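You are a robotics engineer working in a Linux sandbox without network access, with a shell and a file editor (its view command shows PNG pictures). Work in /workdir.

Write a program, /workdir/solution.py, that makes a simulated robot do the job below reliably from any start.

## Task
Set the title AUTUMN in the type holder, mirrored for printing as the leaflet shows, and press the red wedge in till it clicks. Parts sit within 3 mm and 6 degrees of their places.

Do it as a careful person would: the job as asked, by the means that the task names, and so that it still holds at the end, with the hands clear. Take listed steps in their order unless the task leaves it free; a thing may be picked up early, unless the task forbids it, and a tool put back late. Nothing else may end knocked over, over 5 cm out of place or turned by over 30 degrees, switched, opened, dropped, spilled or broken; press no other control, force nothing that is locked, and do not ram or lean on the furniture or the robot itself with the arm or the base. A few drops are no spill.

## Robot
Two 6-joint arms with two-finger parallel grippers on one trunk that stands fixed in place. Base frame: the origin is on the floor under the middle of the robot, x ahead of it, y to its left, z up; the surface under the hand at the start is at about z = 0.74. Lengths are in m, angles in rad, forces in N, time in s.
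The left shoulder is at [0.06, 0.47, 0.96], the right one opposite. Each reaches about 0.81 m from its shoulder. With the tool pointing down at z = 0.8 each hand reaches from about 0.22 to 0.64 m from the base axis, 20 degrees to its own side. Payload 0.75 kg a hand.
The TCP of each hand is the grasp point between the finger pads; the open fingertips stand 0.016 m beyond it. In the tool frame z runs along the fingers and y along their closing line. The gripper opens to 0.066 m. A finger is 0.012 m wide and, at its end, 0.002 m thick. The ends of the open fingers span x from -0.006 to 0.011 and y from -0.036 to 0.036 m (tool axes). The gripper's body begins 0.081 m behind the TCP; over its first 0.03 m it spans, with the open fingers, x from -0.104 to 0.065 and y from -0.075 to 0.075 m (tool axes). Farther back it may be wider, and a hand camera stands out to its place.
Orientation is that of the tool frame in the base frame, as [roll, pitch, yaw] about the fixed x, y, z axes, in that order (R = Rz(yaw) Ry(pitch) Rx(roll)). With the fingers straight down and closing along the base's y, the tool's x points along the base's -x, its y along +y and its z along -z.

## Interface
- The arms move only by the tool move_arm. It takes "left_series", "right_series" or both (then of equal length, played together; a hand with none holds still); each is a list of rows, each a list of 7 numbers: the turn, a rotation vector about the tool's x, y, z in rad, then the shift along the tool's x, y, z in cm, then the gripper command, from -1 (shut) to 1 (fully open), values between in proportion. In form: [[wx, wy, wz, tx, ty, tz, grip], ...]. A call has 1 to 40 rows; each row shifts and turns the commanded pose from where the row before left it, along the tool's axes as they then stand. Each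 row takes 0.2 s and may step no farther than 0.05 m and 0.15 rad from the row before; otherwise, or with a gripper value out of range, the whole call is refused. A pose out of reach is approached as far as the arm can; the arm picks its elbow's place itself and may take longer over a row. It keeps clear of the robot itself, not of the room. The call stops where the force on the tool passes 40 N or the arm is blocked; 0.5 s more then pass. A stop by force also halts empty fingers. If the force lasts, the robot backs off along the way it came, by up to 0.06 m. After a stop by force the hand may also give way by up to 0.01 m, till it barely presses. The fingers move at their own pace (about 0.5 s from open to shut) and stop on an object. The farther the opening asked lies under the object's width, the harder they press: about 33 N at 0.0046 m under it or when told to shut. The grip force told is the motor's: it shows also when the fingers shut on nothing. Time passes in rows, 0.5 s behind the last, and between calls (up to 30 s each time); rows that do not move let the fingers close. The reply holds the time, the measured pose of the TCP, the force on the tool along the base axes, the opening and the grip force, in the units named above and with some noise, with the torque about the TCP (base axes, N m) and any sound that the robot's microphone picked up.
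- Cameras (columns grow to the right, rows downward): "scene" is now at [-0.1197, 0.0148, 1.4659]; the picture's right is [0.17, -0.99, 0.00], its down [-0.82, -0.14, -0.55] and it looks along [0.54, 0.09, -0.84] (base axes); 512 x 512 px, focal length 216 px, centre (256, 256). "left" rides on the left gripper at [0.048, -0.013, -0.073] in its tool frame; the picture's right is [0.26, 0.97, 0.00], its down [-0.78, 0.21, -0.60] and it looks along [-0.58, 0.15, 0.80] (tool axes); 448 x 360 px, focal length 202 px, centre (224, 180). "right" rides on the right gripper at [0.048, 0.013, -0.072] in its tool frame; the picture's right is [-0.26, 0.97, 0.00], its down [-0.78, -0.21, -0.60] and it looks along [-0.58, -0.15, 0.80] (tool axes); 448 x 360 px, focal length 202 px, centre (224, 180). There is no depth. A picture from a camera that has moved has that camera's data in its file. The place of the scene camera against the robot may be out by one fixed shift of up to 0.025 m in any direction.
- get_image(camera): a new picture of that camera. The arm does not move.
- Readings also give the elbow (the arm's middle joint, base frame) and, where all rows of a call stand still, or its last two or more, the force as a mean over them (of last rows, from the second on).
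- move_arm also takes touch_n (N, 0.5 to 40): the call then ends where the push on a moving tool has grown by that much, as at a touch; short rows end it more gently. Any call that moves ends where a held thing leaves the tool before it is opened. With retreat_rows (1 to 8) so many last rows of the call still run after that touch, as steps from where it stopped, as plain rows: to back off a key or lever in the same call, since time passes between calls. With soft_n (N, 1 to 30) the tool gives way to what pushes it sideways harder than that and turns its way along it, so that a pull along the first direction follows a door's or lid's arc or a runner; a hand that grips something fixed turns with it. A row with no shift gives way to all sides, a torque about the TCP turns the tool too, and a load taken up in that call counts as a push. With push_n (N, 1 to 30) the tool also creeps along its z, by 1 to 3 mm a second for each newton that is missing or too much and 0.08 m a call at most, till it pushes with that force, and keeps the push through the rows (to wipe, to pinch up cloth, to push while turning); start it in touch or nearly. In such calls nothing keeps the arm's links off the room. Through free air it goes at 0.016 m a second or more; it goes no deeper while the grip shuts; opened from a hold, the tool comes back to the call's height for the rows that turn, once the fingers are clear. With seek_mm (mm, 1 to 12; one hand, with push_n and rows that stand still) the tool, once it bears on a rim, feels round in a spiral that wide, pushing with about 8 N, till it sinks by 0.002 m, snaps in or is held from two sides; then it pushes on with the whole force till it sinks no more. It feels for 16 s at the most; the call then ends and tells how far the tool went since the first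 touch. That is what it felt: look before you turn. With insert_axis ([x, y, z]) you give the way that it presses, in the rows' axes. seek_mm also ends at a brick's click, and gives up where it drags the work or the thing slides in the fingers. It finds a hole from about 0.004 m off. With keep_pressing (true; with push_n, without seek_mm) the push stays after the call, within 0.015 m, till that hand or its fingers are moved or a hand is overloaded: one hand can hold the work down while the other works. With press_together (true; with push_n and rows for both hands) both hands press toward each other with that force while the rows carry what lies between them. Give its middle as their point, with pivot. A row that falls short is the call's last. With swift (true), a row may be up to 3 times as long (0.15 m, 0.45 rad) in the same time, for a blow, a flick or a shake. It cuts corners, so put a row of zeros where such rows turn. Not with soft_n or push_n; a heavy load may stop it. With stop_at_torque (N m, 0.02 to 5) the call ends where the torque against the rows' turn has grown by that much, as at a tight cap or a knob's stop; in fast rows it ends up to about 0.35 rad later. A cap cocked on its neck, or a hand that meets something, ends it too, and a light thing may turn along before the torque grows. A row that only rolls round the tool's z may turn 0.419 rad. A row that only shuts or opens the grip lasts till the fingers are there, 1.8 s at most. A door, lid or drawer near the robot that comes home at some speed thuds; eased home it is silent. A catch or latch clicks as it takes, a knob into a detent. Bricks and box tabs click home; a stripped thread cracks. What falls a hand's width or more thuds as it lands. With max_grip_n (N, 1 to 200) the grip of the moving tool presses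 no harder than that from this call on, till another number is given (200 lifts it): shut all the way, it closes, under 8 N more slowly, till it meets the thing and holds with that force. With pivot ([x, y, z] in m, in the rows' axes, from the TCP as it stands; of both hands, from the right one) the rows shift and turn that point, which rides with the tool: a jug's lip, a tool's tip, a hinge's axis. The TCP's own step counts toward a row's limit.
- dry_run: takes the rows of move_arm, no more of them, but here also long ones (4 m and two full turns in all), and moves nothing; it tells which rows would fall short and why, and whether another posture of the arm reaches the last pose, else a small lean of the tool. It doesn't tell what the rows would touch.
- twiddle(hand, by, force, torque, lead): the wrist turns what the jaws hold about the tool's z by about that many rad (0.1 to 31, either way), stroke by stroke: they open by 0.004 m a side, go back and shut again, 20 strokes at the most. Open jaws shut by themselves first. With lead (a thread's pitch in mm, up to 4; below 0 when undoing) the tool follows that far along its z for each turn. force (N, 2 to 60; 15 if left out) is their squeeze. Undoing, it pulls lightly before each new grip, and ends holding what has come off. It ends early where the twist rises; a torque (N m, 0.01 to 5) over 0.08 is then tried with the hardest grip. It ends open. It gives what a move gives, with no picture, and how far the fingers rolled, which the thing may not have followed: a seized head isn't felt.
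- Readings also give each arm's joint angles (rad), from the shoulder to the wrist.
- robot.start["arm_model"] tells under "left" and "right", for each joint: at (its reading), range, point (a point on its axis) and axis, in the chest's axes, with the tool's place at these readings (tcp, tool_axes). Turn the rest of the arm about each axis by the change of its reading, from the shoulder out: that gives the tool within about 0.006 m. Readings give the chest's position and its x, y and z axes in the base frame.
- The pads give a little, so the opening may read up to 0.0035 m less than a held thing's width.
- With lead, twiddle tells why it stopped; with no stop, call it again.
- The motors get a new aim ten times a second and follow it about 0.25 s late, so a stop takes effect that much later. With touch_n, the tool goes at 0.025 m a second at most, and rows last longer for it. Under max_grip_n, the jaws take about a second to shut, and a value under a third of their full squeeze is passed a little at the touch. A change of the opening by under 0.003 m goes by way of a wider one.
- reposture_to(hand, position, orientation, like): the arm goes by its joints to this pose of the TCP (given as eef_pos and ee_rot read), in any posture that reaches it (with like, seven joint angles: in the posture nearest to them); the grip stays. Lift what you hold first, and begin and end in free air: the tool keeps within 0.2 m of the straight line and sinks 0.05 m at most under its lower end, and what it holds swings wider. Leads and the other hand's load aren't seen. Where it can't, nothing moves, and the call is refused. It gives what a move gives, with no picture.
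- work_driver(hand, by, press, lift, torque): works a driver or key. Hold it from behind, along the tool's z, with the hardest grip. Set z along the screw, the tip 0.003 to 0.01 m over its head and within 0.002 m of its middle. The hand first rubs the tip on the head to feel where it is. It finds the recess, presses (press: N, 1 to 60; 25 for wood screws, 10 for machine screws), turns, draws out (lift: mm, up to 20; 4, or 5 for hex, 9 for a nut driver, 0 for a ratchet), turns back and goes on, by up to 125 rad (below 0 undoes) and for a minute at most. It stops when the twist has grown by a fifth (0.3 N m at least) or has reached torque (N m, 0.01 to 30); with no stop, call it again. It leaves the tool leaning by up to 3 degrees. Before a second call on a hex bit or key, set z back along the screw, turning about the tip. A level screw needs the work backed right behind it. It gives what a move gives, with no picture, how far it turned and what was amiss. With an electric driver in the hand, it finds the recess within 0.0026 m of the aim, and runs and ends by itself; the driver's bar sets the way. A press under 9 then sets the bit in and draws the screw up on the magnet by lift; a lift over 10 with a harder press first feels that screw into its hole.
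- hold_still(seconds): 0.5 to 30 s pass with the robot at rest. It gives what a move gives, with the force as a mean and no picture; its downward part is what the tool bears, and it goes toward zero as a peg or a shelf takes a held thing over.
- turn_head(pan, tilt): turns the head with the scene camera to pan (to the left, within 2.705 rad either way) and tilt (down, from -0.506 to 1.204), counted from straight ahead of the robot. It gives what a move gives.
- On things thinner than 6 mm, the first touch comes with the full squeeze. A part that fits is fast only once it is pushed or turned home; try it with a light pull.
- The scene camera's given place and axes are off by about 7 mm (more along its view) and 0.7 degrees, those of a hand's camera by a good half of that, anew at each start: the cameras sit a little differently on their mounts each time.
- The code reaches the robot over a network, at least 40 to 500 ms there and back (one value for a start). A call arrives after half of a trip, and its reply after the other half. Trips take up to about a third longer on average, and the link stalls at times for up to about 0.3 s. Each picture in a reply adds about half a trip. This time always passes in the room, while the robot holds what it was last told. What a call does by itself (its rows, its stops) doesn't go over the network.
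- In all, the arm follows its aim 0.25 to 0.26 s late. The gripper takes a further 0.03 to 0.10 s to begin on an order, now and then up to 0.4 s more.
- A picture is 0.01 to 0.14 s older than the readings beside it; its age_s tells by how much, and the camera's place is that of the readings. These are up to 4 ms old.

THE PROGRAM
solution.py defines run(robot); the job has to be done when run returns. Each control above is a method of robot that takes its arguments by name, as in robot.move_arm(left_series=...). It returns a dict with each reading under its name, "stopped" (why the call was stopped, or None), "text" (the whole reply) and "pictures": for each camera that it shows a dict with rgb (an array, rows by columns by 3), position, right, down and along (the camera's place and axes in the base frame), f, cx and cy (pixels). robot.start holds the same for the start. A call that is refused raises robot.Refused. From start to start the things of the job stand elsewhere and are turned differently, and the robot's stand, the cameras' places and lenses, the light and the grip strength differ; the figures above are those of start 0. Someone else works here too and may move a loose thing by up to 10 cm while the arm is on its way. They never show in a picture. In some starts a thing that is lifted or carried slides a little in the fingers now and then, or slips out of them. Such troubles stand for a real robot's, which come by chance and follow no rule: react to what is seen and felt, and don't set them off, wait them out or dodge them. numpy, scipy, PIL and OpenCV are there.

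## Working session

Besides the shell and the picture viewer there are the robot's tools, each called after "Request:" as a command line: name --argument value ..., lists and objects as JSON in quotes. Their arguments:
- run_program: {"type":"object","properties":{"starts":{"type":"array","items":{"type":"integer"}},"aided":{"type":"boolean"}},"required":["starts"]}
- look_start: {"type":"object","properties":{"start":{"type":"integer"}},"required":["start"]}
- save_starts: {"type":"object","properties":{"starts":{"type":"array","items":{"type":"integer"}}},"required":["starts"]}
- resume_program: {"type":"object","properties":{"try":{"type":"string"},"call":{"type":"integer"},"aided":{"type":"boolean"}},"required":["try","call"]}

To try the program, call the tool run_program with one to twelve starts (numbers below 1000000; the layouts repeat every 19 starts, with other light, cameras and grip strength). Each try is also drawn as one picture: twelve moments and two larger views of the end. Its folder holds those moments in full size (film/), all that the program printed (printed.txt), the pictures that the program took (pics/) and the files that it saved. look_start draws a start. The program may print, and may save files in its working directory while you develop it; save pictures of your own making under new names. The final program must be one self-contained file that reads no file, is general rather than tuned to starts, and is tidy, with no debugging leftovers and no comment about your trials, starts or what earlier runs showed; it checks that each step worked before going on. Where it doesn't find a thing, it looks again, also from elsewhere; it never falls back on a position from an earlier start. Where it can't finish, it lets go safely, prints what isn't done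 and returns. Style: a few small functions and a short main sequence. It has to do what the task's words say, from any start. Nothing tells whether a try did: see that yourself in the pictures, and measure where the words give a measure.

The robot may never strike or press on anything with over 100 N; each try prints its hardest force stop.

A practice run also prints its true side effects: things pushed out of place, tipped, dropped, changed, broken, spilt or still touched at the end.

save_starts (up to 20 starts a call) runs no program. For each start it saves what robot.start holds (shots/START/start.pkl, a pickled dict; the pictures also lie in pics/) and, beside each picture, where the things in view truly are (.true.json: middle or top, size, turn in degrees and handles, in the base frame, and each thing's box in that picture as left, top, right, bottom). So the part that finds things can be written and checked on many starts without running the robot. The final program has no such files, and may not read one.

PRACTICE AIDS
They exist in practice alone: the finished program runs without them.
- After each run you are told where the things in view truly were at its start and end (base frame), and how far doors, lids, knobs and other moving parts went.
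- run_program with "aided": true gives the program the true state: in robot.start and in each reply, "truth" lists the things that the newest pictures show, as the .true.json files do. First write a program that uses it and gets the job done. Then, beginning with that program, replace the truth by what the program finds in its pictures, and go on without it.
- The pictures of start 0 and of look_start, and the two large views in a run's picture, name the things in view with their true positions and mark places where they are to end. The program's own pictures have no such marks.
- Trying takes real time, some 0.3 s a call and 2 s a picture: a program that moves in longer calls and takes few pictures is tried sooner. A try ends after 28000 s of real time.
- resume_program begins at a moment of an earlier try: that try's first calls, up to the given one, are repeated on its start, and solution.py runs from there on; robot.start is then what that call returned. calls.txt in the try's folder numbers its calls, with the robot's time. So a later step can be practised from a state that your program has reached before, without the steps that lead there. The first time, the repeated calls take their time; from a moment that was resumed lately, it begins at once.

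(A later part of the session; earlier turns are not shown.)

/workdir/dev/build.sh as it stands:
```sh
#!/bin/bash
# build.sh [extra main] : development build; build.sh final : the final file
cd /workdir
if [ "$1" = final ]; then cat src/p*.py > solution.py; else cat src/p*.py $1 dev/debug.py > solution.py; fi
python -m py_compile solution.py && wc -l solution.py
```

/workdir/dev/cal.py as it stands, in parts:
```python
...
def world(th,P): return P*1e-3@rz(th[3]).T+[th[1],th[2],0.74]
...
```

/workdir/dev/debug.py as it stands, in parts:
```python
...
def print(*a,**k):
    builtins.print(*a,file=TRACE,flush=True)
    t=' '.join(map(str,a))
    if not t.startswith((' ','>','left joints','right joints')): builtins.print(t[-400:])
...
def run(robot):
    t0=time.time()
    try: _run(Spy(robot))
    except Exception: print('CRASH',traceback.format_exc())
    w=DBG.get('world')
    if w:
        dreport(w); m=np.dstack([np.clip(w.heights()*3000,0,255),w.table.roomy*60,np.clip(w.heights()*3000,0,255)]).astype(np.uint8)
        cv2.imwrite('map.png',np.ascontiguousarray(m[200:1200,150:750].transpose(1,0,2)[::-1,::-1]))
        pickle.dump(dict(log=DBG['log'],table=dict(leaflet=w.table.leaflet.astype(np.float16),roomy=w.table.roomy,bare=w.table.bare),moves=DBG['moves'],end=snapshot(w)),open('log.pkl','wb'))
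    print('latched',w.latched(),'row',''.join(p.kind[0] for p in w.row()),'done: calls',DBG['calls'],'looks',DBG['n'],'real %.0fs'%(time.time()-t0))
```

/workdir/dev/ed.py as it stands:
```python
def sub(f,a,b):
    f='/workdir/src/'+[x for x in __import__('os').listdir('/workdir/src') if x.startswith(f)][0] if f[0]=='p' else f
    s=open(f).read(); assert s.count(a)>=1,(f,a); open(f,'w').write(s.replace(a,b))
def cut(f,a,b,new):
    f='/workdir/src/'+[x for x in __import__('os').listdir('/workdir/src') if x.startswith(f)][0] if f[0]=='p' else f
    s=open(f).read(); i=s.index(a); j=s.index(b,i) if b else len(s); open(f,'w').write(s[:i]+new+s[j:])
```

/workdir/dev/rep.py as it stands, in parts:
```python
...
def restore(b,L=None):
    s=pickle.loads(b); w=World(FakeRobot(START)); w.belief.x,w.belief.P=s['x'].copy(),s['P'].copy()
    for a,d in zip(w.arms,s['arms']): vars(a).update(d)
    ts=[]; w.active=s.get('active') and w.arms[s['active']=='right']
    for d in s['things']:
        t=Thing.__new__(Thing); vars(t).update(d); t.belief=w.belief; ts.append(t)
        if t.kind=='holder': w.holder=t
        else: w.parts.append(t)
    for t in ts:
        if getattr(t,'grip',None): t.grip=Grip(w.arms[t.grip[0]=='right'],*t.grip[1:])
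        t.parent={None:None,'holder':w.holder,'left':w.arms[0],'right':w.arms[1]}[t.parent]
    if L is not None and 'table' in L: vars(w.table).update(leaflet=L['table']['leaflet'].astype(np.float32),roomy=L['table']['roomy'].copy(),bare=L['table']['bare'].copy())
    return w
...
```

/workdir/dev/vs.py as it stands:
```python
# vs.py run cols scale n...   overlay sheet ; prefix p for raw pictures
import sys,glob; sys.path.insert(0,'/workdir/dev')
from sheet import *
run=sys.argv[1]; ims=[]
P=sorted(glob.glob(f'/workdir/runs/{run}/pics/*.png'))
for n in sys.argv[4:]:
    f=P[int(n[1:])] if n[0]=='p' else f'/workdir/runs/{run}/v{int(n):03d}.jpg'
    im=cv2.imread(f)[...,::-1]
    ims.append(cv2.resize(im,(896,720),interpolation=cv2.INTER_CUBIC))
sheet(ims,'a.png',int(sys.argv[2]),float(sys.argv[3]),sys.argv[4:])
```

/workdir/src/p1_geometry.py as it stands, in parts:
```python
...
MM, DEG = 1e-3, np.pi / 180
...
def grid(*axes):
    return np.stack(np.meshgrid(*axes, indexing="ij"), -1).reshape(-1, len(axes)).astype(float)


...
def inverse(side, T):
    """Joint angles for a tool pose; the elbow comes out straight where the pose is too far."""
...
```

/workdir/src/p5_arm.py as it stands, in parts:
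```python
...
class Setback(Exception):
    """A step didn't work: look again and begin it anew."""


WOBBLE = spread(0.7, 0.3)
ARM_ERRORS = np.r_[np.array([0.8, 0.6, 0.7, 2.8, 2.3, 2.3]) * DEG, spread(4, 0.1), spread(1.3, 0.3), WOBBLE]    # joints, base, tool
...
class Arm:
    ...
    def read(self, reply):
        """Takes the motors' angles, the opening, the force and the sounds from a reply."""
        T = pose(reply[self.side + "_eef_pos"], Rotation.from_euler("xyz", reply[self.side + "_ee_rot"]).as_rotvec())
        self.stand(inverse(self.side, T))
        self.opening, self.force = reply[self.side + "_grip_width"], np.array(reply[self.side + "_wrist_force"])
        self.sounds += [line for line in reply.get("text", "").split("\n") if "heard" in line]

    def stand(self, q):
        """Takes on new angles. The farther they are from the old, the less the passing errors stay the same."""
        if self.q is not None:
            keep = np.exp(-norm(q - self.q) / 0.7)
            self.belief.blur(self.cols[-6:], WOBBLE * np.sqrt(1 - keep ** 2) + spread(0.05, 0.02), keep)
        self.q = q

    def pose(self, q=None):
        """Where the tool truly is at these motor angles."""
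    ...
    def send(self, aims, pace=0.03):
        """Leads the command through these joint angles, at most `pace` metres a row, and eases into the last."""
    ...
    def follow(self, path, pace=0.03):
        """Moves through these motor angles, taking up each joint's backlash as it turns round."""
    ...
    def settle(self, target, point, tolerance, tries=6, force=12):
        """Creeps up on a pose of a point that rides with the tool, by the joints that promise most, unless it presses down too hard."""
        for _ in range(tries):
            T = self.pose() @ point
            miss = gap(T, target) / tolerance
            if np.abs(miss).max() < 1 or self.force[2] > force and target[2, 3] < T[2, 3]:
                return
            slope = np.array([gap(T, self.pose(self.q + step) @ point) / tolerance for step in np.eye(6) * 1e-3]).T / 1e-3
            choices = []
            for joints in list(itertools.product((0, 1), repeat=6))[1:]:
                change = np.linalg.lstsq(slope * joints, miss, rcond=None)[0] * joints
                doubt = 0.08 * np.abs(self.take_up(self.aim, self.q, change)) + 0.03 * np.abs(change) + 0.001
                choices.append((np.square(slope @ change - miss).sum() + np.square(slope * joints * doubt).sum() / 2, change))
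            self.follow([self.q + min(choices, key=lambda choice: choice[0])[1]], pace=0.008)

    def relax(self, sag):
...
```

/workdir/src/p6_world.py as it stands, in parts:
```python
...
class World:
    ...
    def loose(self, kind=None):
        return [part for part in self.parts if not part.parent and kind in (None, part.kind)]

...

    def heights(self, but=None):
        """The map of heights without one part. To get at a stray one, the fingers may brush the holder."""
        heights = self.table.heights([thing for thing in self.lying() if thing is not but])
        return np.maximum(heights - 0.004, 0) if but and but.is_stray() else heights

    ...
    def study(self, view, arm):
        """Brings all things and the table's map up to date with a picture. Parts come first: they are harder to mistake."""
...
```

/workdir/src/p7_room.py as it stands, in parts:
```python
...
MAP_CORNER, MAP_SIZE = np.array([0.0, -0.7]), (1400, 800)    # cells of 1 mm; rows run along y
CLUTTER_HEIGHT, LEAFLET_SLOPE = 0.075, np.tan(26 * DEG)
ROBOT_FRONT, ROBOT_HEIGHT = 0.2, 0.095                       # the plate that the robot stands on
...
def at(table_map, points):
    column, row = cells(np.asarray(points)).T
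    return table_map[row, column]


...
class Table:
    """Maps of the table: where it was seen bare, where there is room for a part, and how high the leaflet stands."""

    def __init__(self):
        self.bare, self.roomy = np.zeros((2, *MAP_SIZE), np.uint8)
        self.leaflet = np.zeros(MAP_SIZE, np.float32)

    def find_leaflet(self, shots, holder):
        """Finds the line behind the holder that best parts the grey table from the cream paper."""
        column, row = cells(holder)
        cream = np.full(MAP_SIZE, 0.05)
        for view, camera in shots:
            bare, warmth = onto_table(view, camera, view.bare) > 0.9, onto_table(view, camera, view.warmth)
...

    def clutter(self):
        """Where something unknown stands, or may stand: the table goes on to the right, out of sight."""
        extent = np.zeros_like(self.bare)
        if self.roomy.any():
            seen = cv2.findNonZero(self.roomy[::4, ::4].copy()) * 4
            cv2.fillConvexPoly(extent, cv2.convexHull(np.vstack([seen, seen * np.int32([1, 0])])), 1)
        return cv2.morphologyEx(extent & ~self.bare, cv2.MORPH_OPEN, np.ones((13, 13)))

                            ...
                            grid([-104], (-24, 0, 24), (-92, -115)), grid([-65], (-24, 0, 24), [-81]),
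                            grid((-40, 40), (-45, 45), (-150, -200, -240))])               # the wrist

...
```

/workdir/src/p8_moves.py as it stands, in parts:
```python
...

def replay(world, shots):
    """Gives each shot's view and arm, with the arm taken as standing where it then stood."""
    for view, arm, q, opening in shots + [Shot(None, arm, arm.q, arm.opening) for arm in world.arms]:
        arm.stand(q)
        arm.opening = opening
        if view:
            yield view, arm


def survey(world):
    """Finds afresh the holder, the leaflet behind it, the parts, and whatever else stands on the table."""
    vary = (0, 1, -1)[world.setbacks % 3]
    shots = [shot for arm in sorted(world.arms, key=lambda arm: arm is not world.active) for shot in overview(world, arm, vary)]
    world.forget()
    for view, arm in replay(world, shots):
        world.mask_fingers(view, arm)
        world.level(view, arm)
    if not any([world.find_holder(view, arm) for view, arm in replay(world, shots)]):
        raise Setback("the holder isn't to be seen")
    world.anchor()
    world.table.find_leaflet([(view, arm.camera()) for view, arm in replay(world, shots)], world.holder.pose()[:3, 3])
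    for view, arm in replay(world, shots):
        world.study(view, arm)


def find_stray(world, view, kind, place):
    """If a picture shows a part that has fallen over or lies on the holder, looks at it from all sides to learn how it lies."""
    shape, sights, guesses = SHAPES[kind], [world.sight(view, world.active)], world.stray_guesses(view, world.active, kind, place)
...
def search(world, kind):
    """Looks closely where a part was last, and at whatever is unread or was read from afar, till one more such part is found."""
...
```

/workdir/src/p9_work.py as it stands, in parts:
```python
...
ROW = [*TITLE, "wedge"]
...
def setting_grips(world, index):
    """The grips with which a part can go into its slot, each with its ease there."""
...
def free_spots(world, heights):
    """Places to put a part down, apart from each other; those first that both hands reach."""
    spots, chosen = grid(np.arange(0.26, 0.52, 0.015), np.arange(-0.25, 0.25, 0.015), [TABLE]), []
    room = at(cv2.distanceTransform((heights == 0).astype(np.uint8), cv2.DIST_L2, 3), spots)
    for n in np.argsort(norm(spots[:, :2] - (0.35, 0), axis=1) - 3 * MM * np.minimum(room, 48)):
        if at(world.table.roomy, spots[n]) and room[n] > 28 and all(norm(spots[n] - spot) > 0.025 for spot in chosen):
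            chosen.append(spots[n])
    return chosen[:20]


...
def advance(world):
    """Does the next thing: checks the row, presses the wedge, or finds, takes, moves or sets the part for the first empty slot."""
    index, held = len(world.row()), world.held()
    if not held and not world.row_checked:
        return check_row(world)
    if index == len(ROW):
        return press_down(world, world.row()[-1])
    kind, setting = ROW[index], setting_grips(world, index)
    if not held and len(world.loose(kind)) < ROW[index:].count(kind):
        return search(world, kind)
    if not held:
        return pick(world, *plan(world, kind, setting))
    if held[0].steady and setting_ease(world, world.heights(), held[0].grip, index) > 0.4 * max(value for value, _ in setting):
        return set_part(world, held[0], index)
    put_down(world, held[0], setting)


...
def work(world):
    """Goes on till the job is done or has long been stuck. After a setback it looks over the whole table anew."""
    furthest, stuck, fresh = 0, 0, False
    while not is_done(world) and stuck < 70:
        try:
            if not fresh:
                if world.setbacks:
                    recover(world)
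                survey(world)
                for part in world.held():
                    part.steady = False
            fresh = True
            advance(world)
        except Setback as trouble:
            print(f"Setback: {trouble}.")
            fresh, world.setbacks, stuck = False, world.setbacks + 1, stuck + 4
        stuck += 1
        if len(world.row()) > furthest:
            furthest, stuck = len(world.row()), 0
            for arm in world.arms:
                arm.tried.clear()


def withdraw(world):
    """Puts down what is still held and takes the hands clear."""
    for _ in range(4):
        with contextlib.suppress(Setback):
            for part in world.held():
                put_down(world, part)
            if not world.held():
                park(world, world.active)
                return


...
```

View /workdir/pics/a.png

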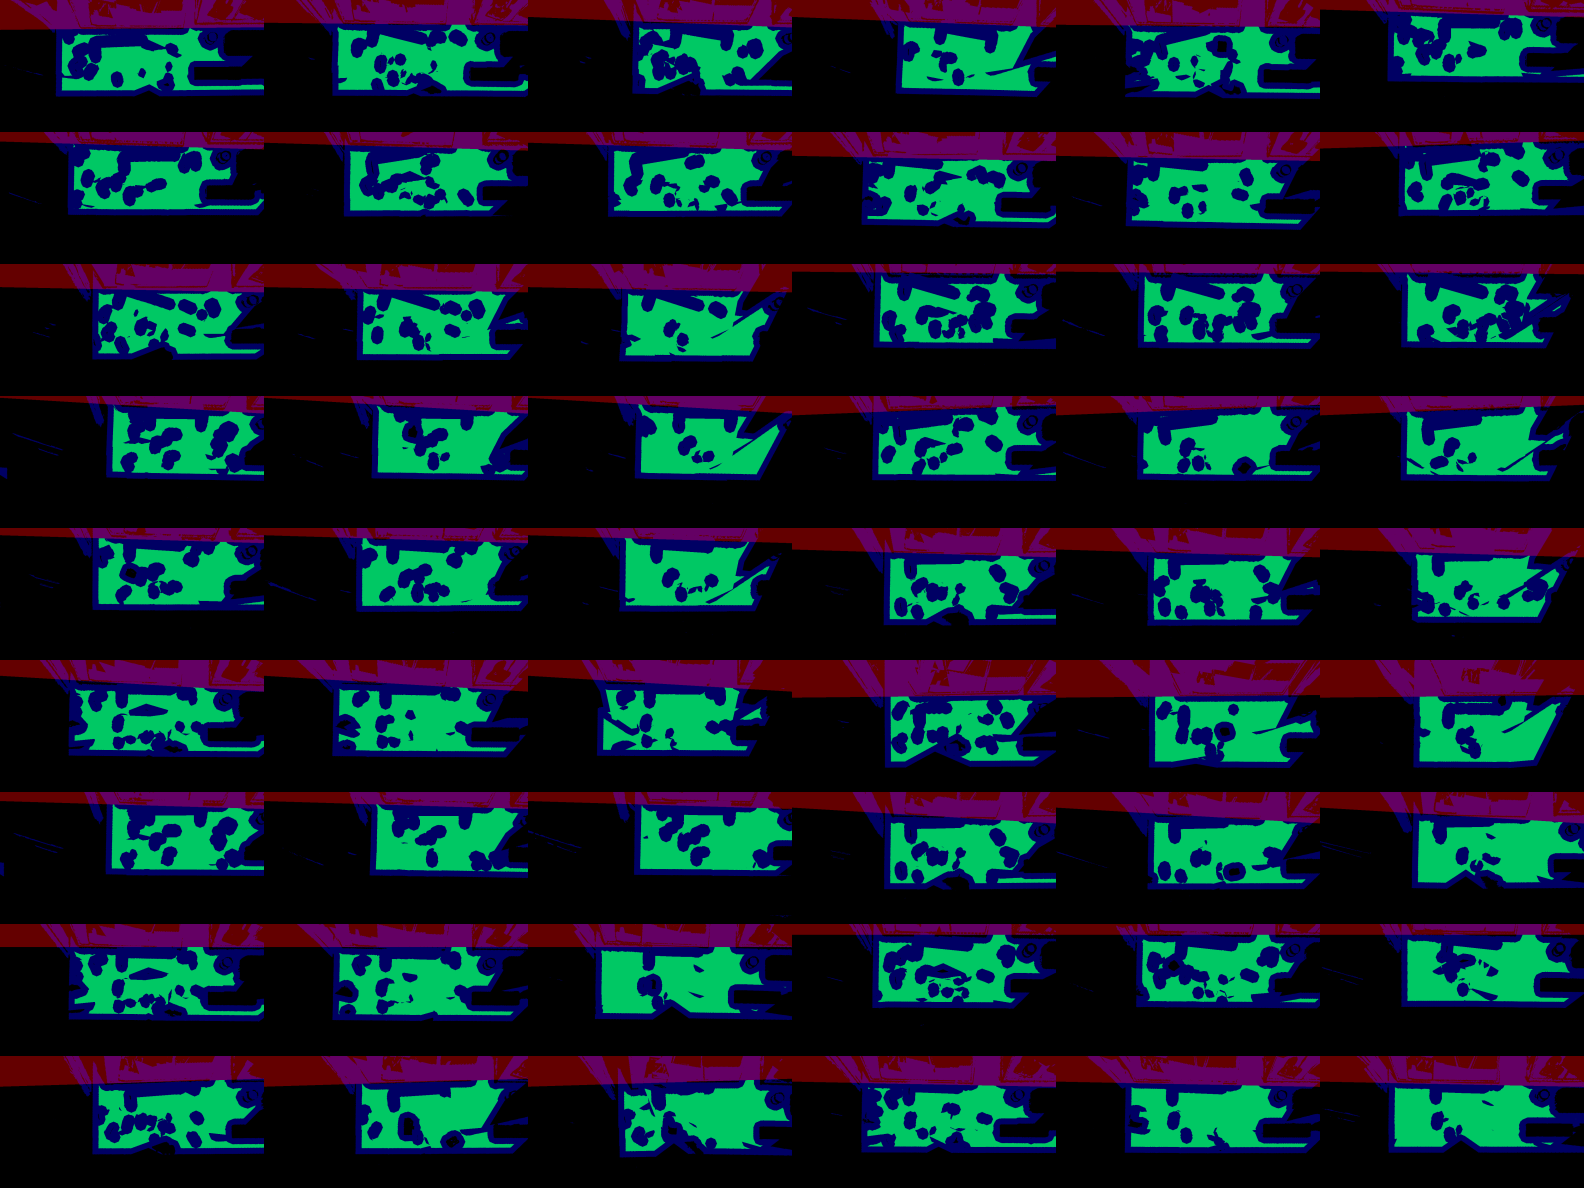

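```bash
cd /workdir; cat > /tmp/e.py <<'E'
exec(open('dev/ed.py').read())
sub('p7','''    """Maps of the table: where it was seen bare, where there is room for a part, and how high the leaflet stands."""

    def __init__(self):
        self.bare, self.roomy = np.zeros((2, *MAP_SIZE), np.uint8)''','''    """Maps of the table: its extent, where it was seen bare, where there is room for a part, and how high the leaflet stands."""

    def __init__(self):
        self.extent, self.bare, self.roomy = np.zeros((3, *MAP_SIZE), np.uint8)''')
cut('p7','    def clutter(self):','    def heights','''    def mark_out(self):
        """Takes the room seen so far for the table's extent. To the right it goes on out of sight; to the left a wall joins the leaflet."""
        if not self.roomy.any():
            raise Setback("the table isn't to be seen")
        seen = cv2.findNonZero(self.roomy)
        cv2.fillConvexPoly(self.extent, cv2.convexHull(np.vstack([seen, seen * np.int32([1, 0])])), 1)
        beside = self.leaflet[seen[..., 1].max() + 15:]
        beside[beside > 0] = WALL_HEIGHT

    def clutter(self):
        """Where something unknown stands, or may stand."""
        return cv2.morphologyEx(self.extent & ~self.bare, cv2.MORPH_OPEN, np.ones((13, 13)))

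''')
sub('p7','CLUTTER_HEIGHT, LEAFLET_SLOPE = 0.075, np.tan(26 * DEG)','CLUTTER_HEIGHT, WALL_HEIGHT, LEAFLET_SLOPE = 0.075, 1.0, np.tan(26 * DEG)')
sub('p7','grid((-40, 40), (-45, 45), (-150, -200, -240))])               # the wrist','grid((-40, 0, 40), (-45, 0, 45), (-150, -200, -240))])         # the wrist')
sub('p8','''        world.study(view, arm)


def find_stray''','''        world.study(view, arm)
    world.table.mark_out()


def find_stray''')
sub('p9','if at(world.table.roomy, spots[n]) and room[n] > 28','if at(world.table.roomy, spots[n]) and at(world.table.extent, spots[n]) and room[n] > 28')
sub('p9','''    kind, setting = ROW[index], setting_grips(world, index)
    if not held and len(world.loose(kind)) < ROW[index:].count(kind):
        return search(world, kind)
''','''    kind = ROW[index]
    if not held and len(world.loose(kind)) < ROW[index:].count(kind):
        return search(world, kind)
    setting = setting_grips(world, index)
''')
E
python /tmp/e.py; grep -vE "follow ask|settle" runs/024_start2017/trace.txt | sed -n '/DROP/,$p' | cut -c1-190 | grep -E "strays|way up|Setback|> (pick|put|search|plan)|look (3[5-9]|4[0-2]|5[0-6]) " | head -70
```

```text
Setback: let fall.
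  look 35 call 138 r 0.6s T+1.00/27 A+0.79/58 U+1.00/57 W+1.00/31 holder+0.93/61 jump [-2.5 0.3 2.9 -0.1 -0.4 -0.1]
> search call 138  U
  look 36 call 142 l 0.9s N+1.00/22 W+0.97/93 jump [-1.4 1.4 2.1 0.3 -0.1 0.2]
  strays look 36 U 0
  look 37 call 145 l 0.3s T+0.92/63 W+0.94/47 holder+0.84/167 jump [-1.4 -0.9 3.1 0.7 -0.4 0.0]
  strays look 37 U 0
  look 38 call 149 r 0.7s W+0.96/93 M+1.00/86 jump [-0.4 0.8 0.2 0.3 -0.1 -0.0]
  strays look 38 U 0
  look 39 call 151 r 0.5s W+0.96/92 M+0.96/96 jump [0.3 -0.4 0.5 -0.0 0.2 -0.0]
  strays look 39 U 0
  look 40 call 154 r 0.6s W+0.98/90 M+0.95/67 holder+1.00/34 jump [0.6 -0.0 0.7 0.1 -0.1 -0.2]
  strays look 40 U 0
  look 41 call 157 l 0.8s N+0.96/83 wedge+1.00/35 holder+0.78/74 jump [-0.2 -1.8 1.4 -0.1 -0.4 0.0]
  strays look 41 U 0
  look 42 call 159 l 0.5s N+0.98/78 jump [0.7 -0.6 0.9 0.0 0.1 -0.0]
  strays look 42 U 0
  strays look 43 U 0
Setback: the U isn't to be seen.
  look 50 call 178 l 0.6s T+1.00/60 A+0.78/60 U+0.94/56 W+0.97/41 holder+0.82/214 jump [10.6 -3.3 11.6 1.8 -1.2 1.7]
> search call 178  U
  look 51 call 183 r 1.0s T+0.81/30 A+0.90/50 U+0.90/42 W+0.98/93 M+0.86/69 V+0.79/62 holder+0.93/59 jump [4.3 -0.2 2.5 -0.9 -0.4 0.1]
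  strays look 51 U 2
  look 52 call 185 r 0.8s T+0.87/35 A+0.80/48 U+0.95/39 W+0.95/56 V+0.79/62 N+0.96/59 holder+0.81/123 jump [1.9 -0.6 1.8 -0.2 -0.5 -0.6]
  strays look 52 U 1
  look 53 call 187 r 1.2s T-1.00/8 U+1.00/16 W+0.96/92 V-0.57/62 N+0.94/86 wedge+1.00/35 holder+0.97/69 jump [0.3 1.4 1.5 0.2 0.1 -0.2]
  strays look 53 U 4
  look 54 call 189 r 0.6s W-1.00/19 V+0.98/62 N-1.00/18 holder+0.88/46 jump [0.6 -0.3 0.1 -0.1 -0.0 0.0]
  strays look 54 U 2
  look 55 call 192 l 1.0s T+0.65/53 A+0.81/48 U+0.83/37 W+0.93/93 M+0.93/54 V+0.63/62 N+0.72/67 holder+0.95/67 jump [3.7 -4.3 -0.5 -0.4 -1.0 0.5]
  strays look 55 U 0
  way up 13.3 at [ 0.338 -0.011  0.761] up [ 0.  0. -1.] z [ 0.  0. -1.]
  look 56 call 194 l 1.0s T+1.00/23 A+0.84/46 U+0.83/28 W+0.98/93 M+0.92/98 V+0.93/62 U+1.00/33 holder+1.00/77 jump [-0.1 0.9 -0.3 0.1 -0.3 0.0]
> plan call 194  U 
Setback: no hand can take the U.
> search call 210  U
  strays look 64 U 0
  strays look 65 U 0
  strays look 66 U 0
  strays look 67 U 0
  strays look 68 U 0
  strays look 69 U 0
  strays look 70 U 0
Setback: the U isn't to be seen.
> search call 251  U
  strays look 78 U 0
  strays look 79 U 0
  strays look 80 U 4
  strays look 81 U 4
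  strays look 82 U 4
  strays look 83 U 2
  strays look 84 U 1
  way up 14.0 at [ 0.338 -0.004  0.761] up [-0. -0. -1.] z [ 0.  0. -1.]
> plan call 271  U 
Setback: no hand can take the U.
> search call 287  U
  strays look 93 U 4
  strays look 94 U 4
  strays look 95 U 4
  strays look 96 U 3
  strays look 97 U 1
  way up 13.9 at [ 0.337 -0.011  0.761] up [ 0.  0. -1.] z [-0.  0. -1.]
> plan call 302  U 
Setback: no hand can take the U.
> search call 318  U
  strays look 106 U 0
  strays look 107 U 0
  strays look 108 U 0
  strays look 109 U 0
  strays look 110 U 0
```

```bash
cd /workdir; python dev/vs.py 024_start2017 4 0.45 36 37 38 51 52 53 54 55
```

```text
(no output)
```

View /workdir/pics/a.png

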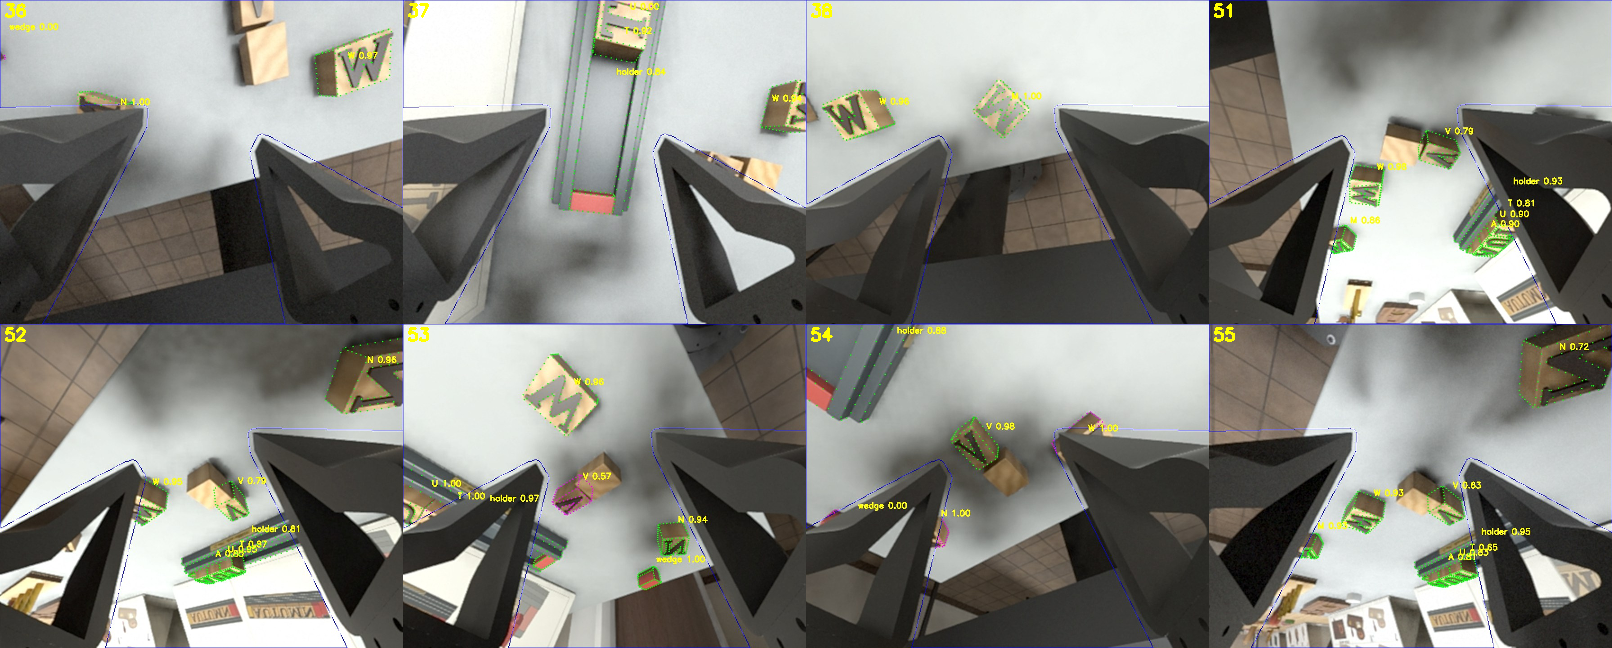

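```bash
cd /workdir; cat > /tmp/e.py <<'E'
exec(open('dev/ed.py').read())
sub('p5','''        self.sounds += [line for line in reply.get("text", "").split("\\n") if "heard" in line]
''','''        self.sounds += [line for line in reply.get("text", "").split("\\n") if "heard" in line]
        self.leaning = "leant on" in reply.get("text", "")
''')
sub('p5','''            self.follow([self.q + min(choices, key=lambda choice: choice[0])[1]], pace=0.008)
''','''            before = self.aim
            self.follow([self.q + min(choices, key=lambda choice: choice[0])[1]], pace=0.008)
            if self.leaning:
                self.send([before])
                raise Setback(f"the {self.side} arm touches something")
''')
sub('p5','''    """A step didn't work: look again and begin it anew."""

''','''    """A step didn't work: look again and begin it anew."""


TROUBLES = (Setback, ValueError, IndexError, cv2.error)    # the last three come of a picture that makes no sense''')
cut('p8','def replay(','def survey(','''def replay(world, shots):
    """Gives each shot's view and arm, with the arm taken as standing where it then stood."""
    now = [(arm, arm.q, arm.opening) for arm in world.arms]
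    try:
        for view, arm, q, opening in shots:
            arm.stand(q, opening)
            yield view, arm
    finally:
        for arm, q, opening in now:
            arm.stand(q, opening)


''')
sub('p5','''        self.stand(inverse(self.side, T))
        self.opening, self.force = reply[self.side + "_grip_width"], np.array(reply[self.side + "_wrist_force"])
''','''        self.stand(inverse(self.side, T), reply[self.side + "_grip_width"])
        self.force = np.array(reply[self.side + "_wrist_force"])
''')
sub('p5','def stand(self, q):','def stand(self, q, opening):')
sub('p5','''        self.q = q

''','''        self.q, self.opening = q, opening

''')
sub('p9','except Setback as trouble:','except TROUBLES as trouble:')
sub('p9','contextlib.suppress(Setback)','contextlib.suppress(*TROUBLES)')
sub('p5','''"""Takes the motors' angles, the opening, the force and the sounds from a reply."""''','''"""Takes the motors' angles, the opening, the force, the sounds and any touch of the arm's links from a reply."""''')
E
python /tmp/e.py; sed -n 1,16p src/p5_arm.py; python -c "
import numpy as np; print(np.linalg.LinAlgError.__mro__)"; grep -vE "follow ask|settle" runs/024_start2017/trace.txt | tail -75 | head -48 | cut -c1-200
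```

```text
# ---------------------------------------------------------------- an arm

class Setback(Exception):
    """A step didn't work: look again and begin it anew."""


TROUBLES = (Setback, ValueError, IndexError, cv2.error)    # the last three come of a picture that makes no sense
WOBBLE = spread(0.7, 0.3)
ARM_ERRORS = np.r_[np.array([0.8, 0.6, 0.7, 2.8, 2.3, 2.3]) * DEG, spread(4, 0.1), spread(1.3, 0.3), WOBBLE]    # joints, base, tool
BACKLASH = np.array([4, 24, 7, 3, 3, 3]) / 1000
JOINT_RANGE = np.array([(-1.2, 2.4), (-1.5, 1.19), (0.35, 2.9), (-2.95, 2.95), (0.3, 2.1), (-2.95, 2.95)])


def camera_mount(side):
    s = SIGN[side]
    T = pose((0.0483, 0.013 * s, -0.0724))
(<class 'numpy.linalg.LinAlgError'>, <class 'ValueError'>, <class 'Exception'>, <class 'BaseException'>, <class 'object'>)
> find_stray call 431   U 
  strays look 148 U 4
> look_at call 431  
  look 149 call 433 r 1.1s T+0.84/52 U-1.00/3 W+1.00/89 V+0.72/62 holder+0.91/130 jump [1.2 1.2 1.1 -0.0 0.3 0.0]
  strays look 149 U 0
> look_at call 433  
  look 150 call 435 r 1.1s U+1.00/14 N+0.93/77 W+0.96/87 V+0.62/62 wedge+1.00/35 holder+0.98/80 jump [0.3 -0.0 0.4 -0.1 0.1 -0.1]
  strays look 150 U 4
> look_at call 435  
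  look 151 call 437 r 0.4s N+1.00/21 W+1.00/25 V+0.98/62 holder+0.90/57 jump [0.6 0.1 0.2 -0.0 0.0 0.1]
  strays look 151 U 4
> look_at call 437  
  look 152 call 440 l 1.3s T+0.75/51 A+0.81/51 U+0.96/39 N+0.71/32 W+0.95/93 M-1.00/20 V+0.61/56 holder+0.97/64 jump [0.6 -5.2 2.1 -0.7 -0.2 0.7]
  strays look 152 U 1
  way up 15.1 at [ 0.342 -0.011  0.761] up [ 0.  0. -1.] z [-0.  0. -1.]
> look_at call 440  
  look 153 call 442 l 0.3s W+0.94/93 M+1.00/27 V+0.78/60 U+1.00/28 holder+1.00/42 jump [1.5 5.4 0.3 -0.2 0.2 -0.3]
> plan call 442  U 
> pick call 442  U left lean 45 open 35
  look 154 call 445 l 0.4s N+0.91/56 W+0.85/80 V+0.74/40 wedge+1.00/28 U+0.81/40 holder+0.84/66 jump [3.0 -3.3 0.2 0.0 -0.5 -0.1]
  look 155 call 448 l 0.4s N+0.67/48 W+0.77/62 V+0.66/28 wedge-1.00/12 U+0.79/40 holder+0.86/56 jump [-0.2 -1.0 0.7 -0.0 -0.3 -0.1]
> put_down call 449  U 
> carry call 449  U [0.395 0.11  0.791]
  look 156 call 452 l 0.4s N-1.00/11 wedge+1.00/30 U+0.86/42 holder+0.79/79 jump [0.5 -0.5 -0.1 -0.0 -0.2 0.2]
> search call 456  U
> look_at call 456   
  look 157 call 458 l 1.0s N+1.00/49 W+0.97/46 V+1.00/62 wedge-1.00/12 holder+0.63/59 jump [0.9 -0.2 0.4 0.0 0.0 -0.3]
> find_stray call 458   U 
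  strays look 157 U 4
> look_at call 458  
  look 158 call 460 l 0.8s N+1.00/86 wedge-1.00/17 holder+0.82/93 jump [0.1 0.9 1.1 0.2 0.0 0.1]
  strays look 158 U 4
> look_at call 460  
  look 159 call 462 l 0.6s N+1.00/67 wedge+0.83/35 holder+0.78/54 jump [-0.4 -1.0 -0.4 -0.0 -0.2 -0.0]
  strays look 159 U 4
> look_at call 462  
  look 160 call 464 l 0.7s N+1.00/86 W+0.90/70 V+1.00/22 wedge+1.00/26 holder+0.84/71 jump [0.7 -0.4 0.1 0.3 -0.0 0.2]
  strays look 160 U 4
> look_at call 464  
  look 161 call 466 l 0.8s T-0.72/10 A+0.74/13 U-0.74/12 N+1.00/61 W+0.79/85 M+0.85/81 V+0.86/59 wedge+0.93/33 holder+0.82/111 jump [0.6 -0.4 0.1 -0.1 0.2 -0.1]
  strays look 161 U 4
  way up 9.0 at [0.397 0.111 0.755] up [ 0. -1. -0.] z [ 0.87  0.5  -0.  ]
> look_at call 466  
  look 162 call 468 l 0.4s N-1.00/17 W+0.95/90 M+0.86/92 V+0.95/62 wedge-1.00/12 U+0.79/66 holder+0.68/33 jump [0.2 0.3 -0.6 -0.1 -0.0 0.1]
> plan call 468  U 
> pick call 468  U left lean 45 open 35
  look 163 call 470 l 0.7s T+0.85/16 U-0.76/9 N+0.98/39 V-1.00/20 wedge-1.00/18 U-0.55/76 holder+0.85/79 jump [-0.0 0.1 0.0 0.0 0.1 -0.2]
  SETBACK in pick : the U isn't where it was
```

```bash
cd /workdir; diff -ru src_bak5 src | grep -E '^[+-]' | cut -c1-190; ls runs | tail -3
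```

```text
--- src_bak5/p5_arm.py	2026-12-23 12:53:01.844123888 +0000
+++ src/p5_arm.py	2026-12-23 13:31:31.595863786 +0000
+TROUBLES = (Setback, ValueError, IndexError, cv2.error)    # the last three come of a picture that makes no sense
-        """Takes the motors' angles, the opening, the force and the sounds from a reply."""
+        """Takes the motors' angles, the opening, the force, the sounds and any touch of the arm's links from a reply."""
-        self.stand(inverse(self.side, T))
-        self.opening, self.force = reply[self.side + "_grip_width"], np.array(reply[self.side + "_wrist_force"])
+        self.stand(inverse(self.side, T), reply[self.side + "_grip_width"])
+        self.force = np.array(reply[self.side + "_wrist_force"])
+        self.leaning = "leant on" in reply.get("text", "")
-    def stand(self, q):
+    def stand(self, q, opening):
-        self.q = q
+        self.q, self.opening = q, opening
+            before = self.aim
+            if self.leaning:
+                self.send([before])
+                raise Setback(f"the {self.side} arm touches something")
--- src_bak5/p7_room.py	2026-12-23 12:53:01.844083598 +0000
+++ src/p7_room.py	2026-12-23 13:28:20.164263036 +0000
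-CLUTTER_HEIGHT, LEAFLET_SLOPE = 0.075, np.tan(26 * DEG)
+CLUTTER_HEIGHT, WALL_HEIGHT, LEAFLET_SLOPE = 0.075, 1.0, np.tan(26 * DEG)
-    """Maps of the table: where it was seen bare, where there is room for a part, and how high the leaflet stands."""
+    """Maps of the table: its extent, where it was seen bare, where there is room for a part, and how high the leaflet stands."""
-        self.bare, self.roomy = np.zeros((2, *MAP_SIZE), np.uint8)
+        self.extent, self.bare, self.roomy = np.zeros((3, *MAP_SIZE), np.uint8)
+    def mark_out(self):
+        """Takes the room seen so far for the table's extent. To the right it goes on out of sight; to the left a wall joins the leaflet."""
+        if not self.roomy.any():
+            raise Setback("the table isn't to be seen")
+        seen = cv2.findNonZero(self.roomy)
+        cv2.fillConvexPoly(self.extent, cv2.convexHull(np.vstack([seen, seen * np.int32([1, 0])])), 1)
+        beside = self.leaflet[seen[..., 1].max() + 15:]
+        beside[beside > 0] = WALL_HEIGHT
+
-        """Where something unknown stands, or may stand: the table goes on to the right, out of sight."""
-        extent = np.zeros_like(self.bare)
-        if self.roomy.any():
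-            seen = cv2.findNonZero(self.roomy[::4, ::4].copy()) * 4
-            cv2.fillConvexPoly(extent, cv2.convexHull(np.vstack([seen, seen * np.int32([1, 0])])), 1)
-        return cv2.morphologyEx(extent & ~self.bare, cv2.MORPH_OPEN, np.ones((13, 13)))
+        """Where something unknown stands, or may stand."""
+        return cv2.morphologyEx(self.extent & ~self.bare, cv2.MORPH_OPEN, np.ones((13, 13)))
-                            grid((-40, 40), (-45, 45), (-150, -200, -240))])               # the wrist
+                            grid((-40, 0, 40), (-45, 0, 45), (-150, -200, -240))])         # the wrist
--- src_bak5/p8_moves.py	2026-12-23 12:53:01.844161598 +0000
+++ src/p8_moves.py	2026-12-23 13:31:31.595385946 +0000
-    for view, arm, q, opening in shots + [Shot(None, arm, arm.q, arm.opening) for arm in world.arms]:
-        arm.stand(q)
-        arm.opening = opening
-        if view:
+    now = [(arm, arm.q, arm.opening) for arm in world.arms]
+    try:
+        for view, arm, q, opening in shots:
+            arm.stand(q, opening)
+    finally:
+        for arm, q, opening in now:
+            arm.stand(q, opening)
+    world.table.mark_out()
--- src_bak5/p9_work.py	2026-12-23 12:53:01.844174218 +0000
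+++ src/p9_work.py	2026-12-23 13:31:31.595796656 +0000
-        if at(world.table.roomy, spots[n]) and room[n] > 28 and all(norm(spots[n] - spot) > 0.025 for spot in chosen):
+        if at(world.table.roomy, spots[n]) and at(world.table.extent, spots[n]) and room[n] > 28 and all(norm(spots[n] - spot) > 0.025 for spot in chosen):
-    kind, setting = ROW[index], setting_grips(world, index)
+    kind = ROW[index]
+    setting = setting_grips(world, index)
-        except Setback as trouble:
+        except TROUBLES as trouble:
-        with contextlib.suppress(Setback):
+        with contextlib.suppress(*TROUBLES):
024_start2016
024_start2017
024_start2018
```

```bash
cd /workdir; python dev/vs.py 024_start2017 3 0.6 158 159 160 161 162 163
```

```text
(no output)
```

View /workdir/pics/a.png

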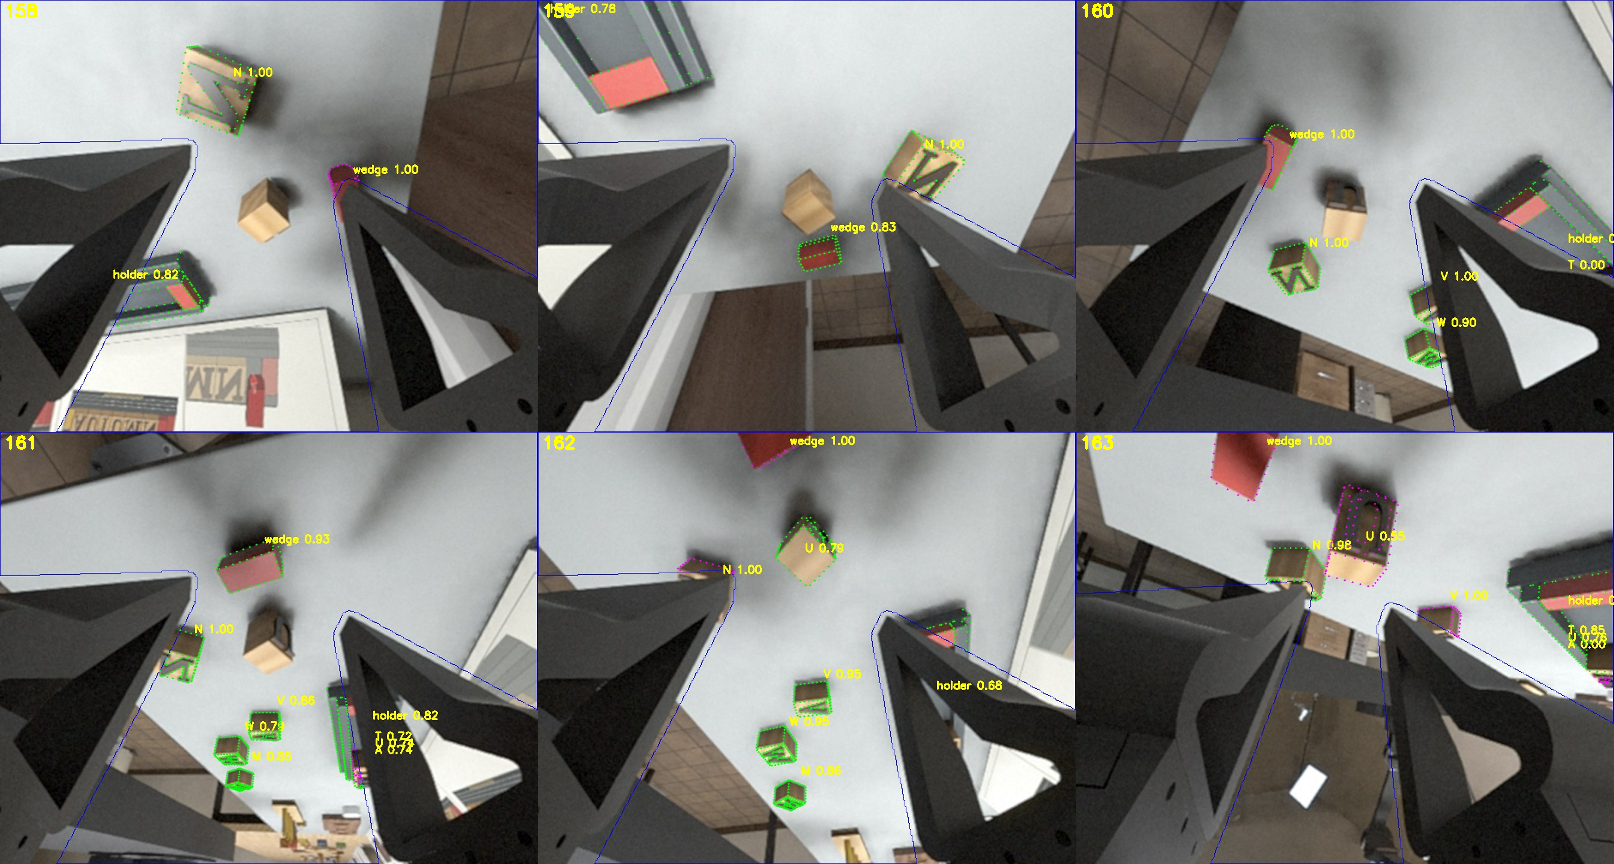

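```bash
cd /workdir; sed -i "s/vars(w.table).update(leaflet=L\['table'\]\['leaflet'\].astype(np.float32),roomy=L\['table'\]\['roomy'\].copy(),bare=L\['table'\]\['bare'\].copy())/vars(w.table).update({k:v.astype(np.float32 if k=='leaflet' else np.uint8) for k,v in L['table'].items()})/" dev/rep.py; sed -i "s/roomy=w.table.roomy,bare=w.table.bare)/roomy=w.table.roomy,bare=w.table.bare,extent=w.table.extent)/" dev/debug.py; dev/build.sh
```

```text
1677 solution.py
```

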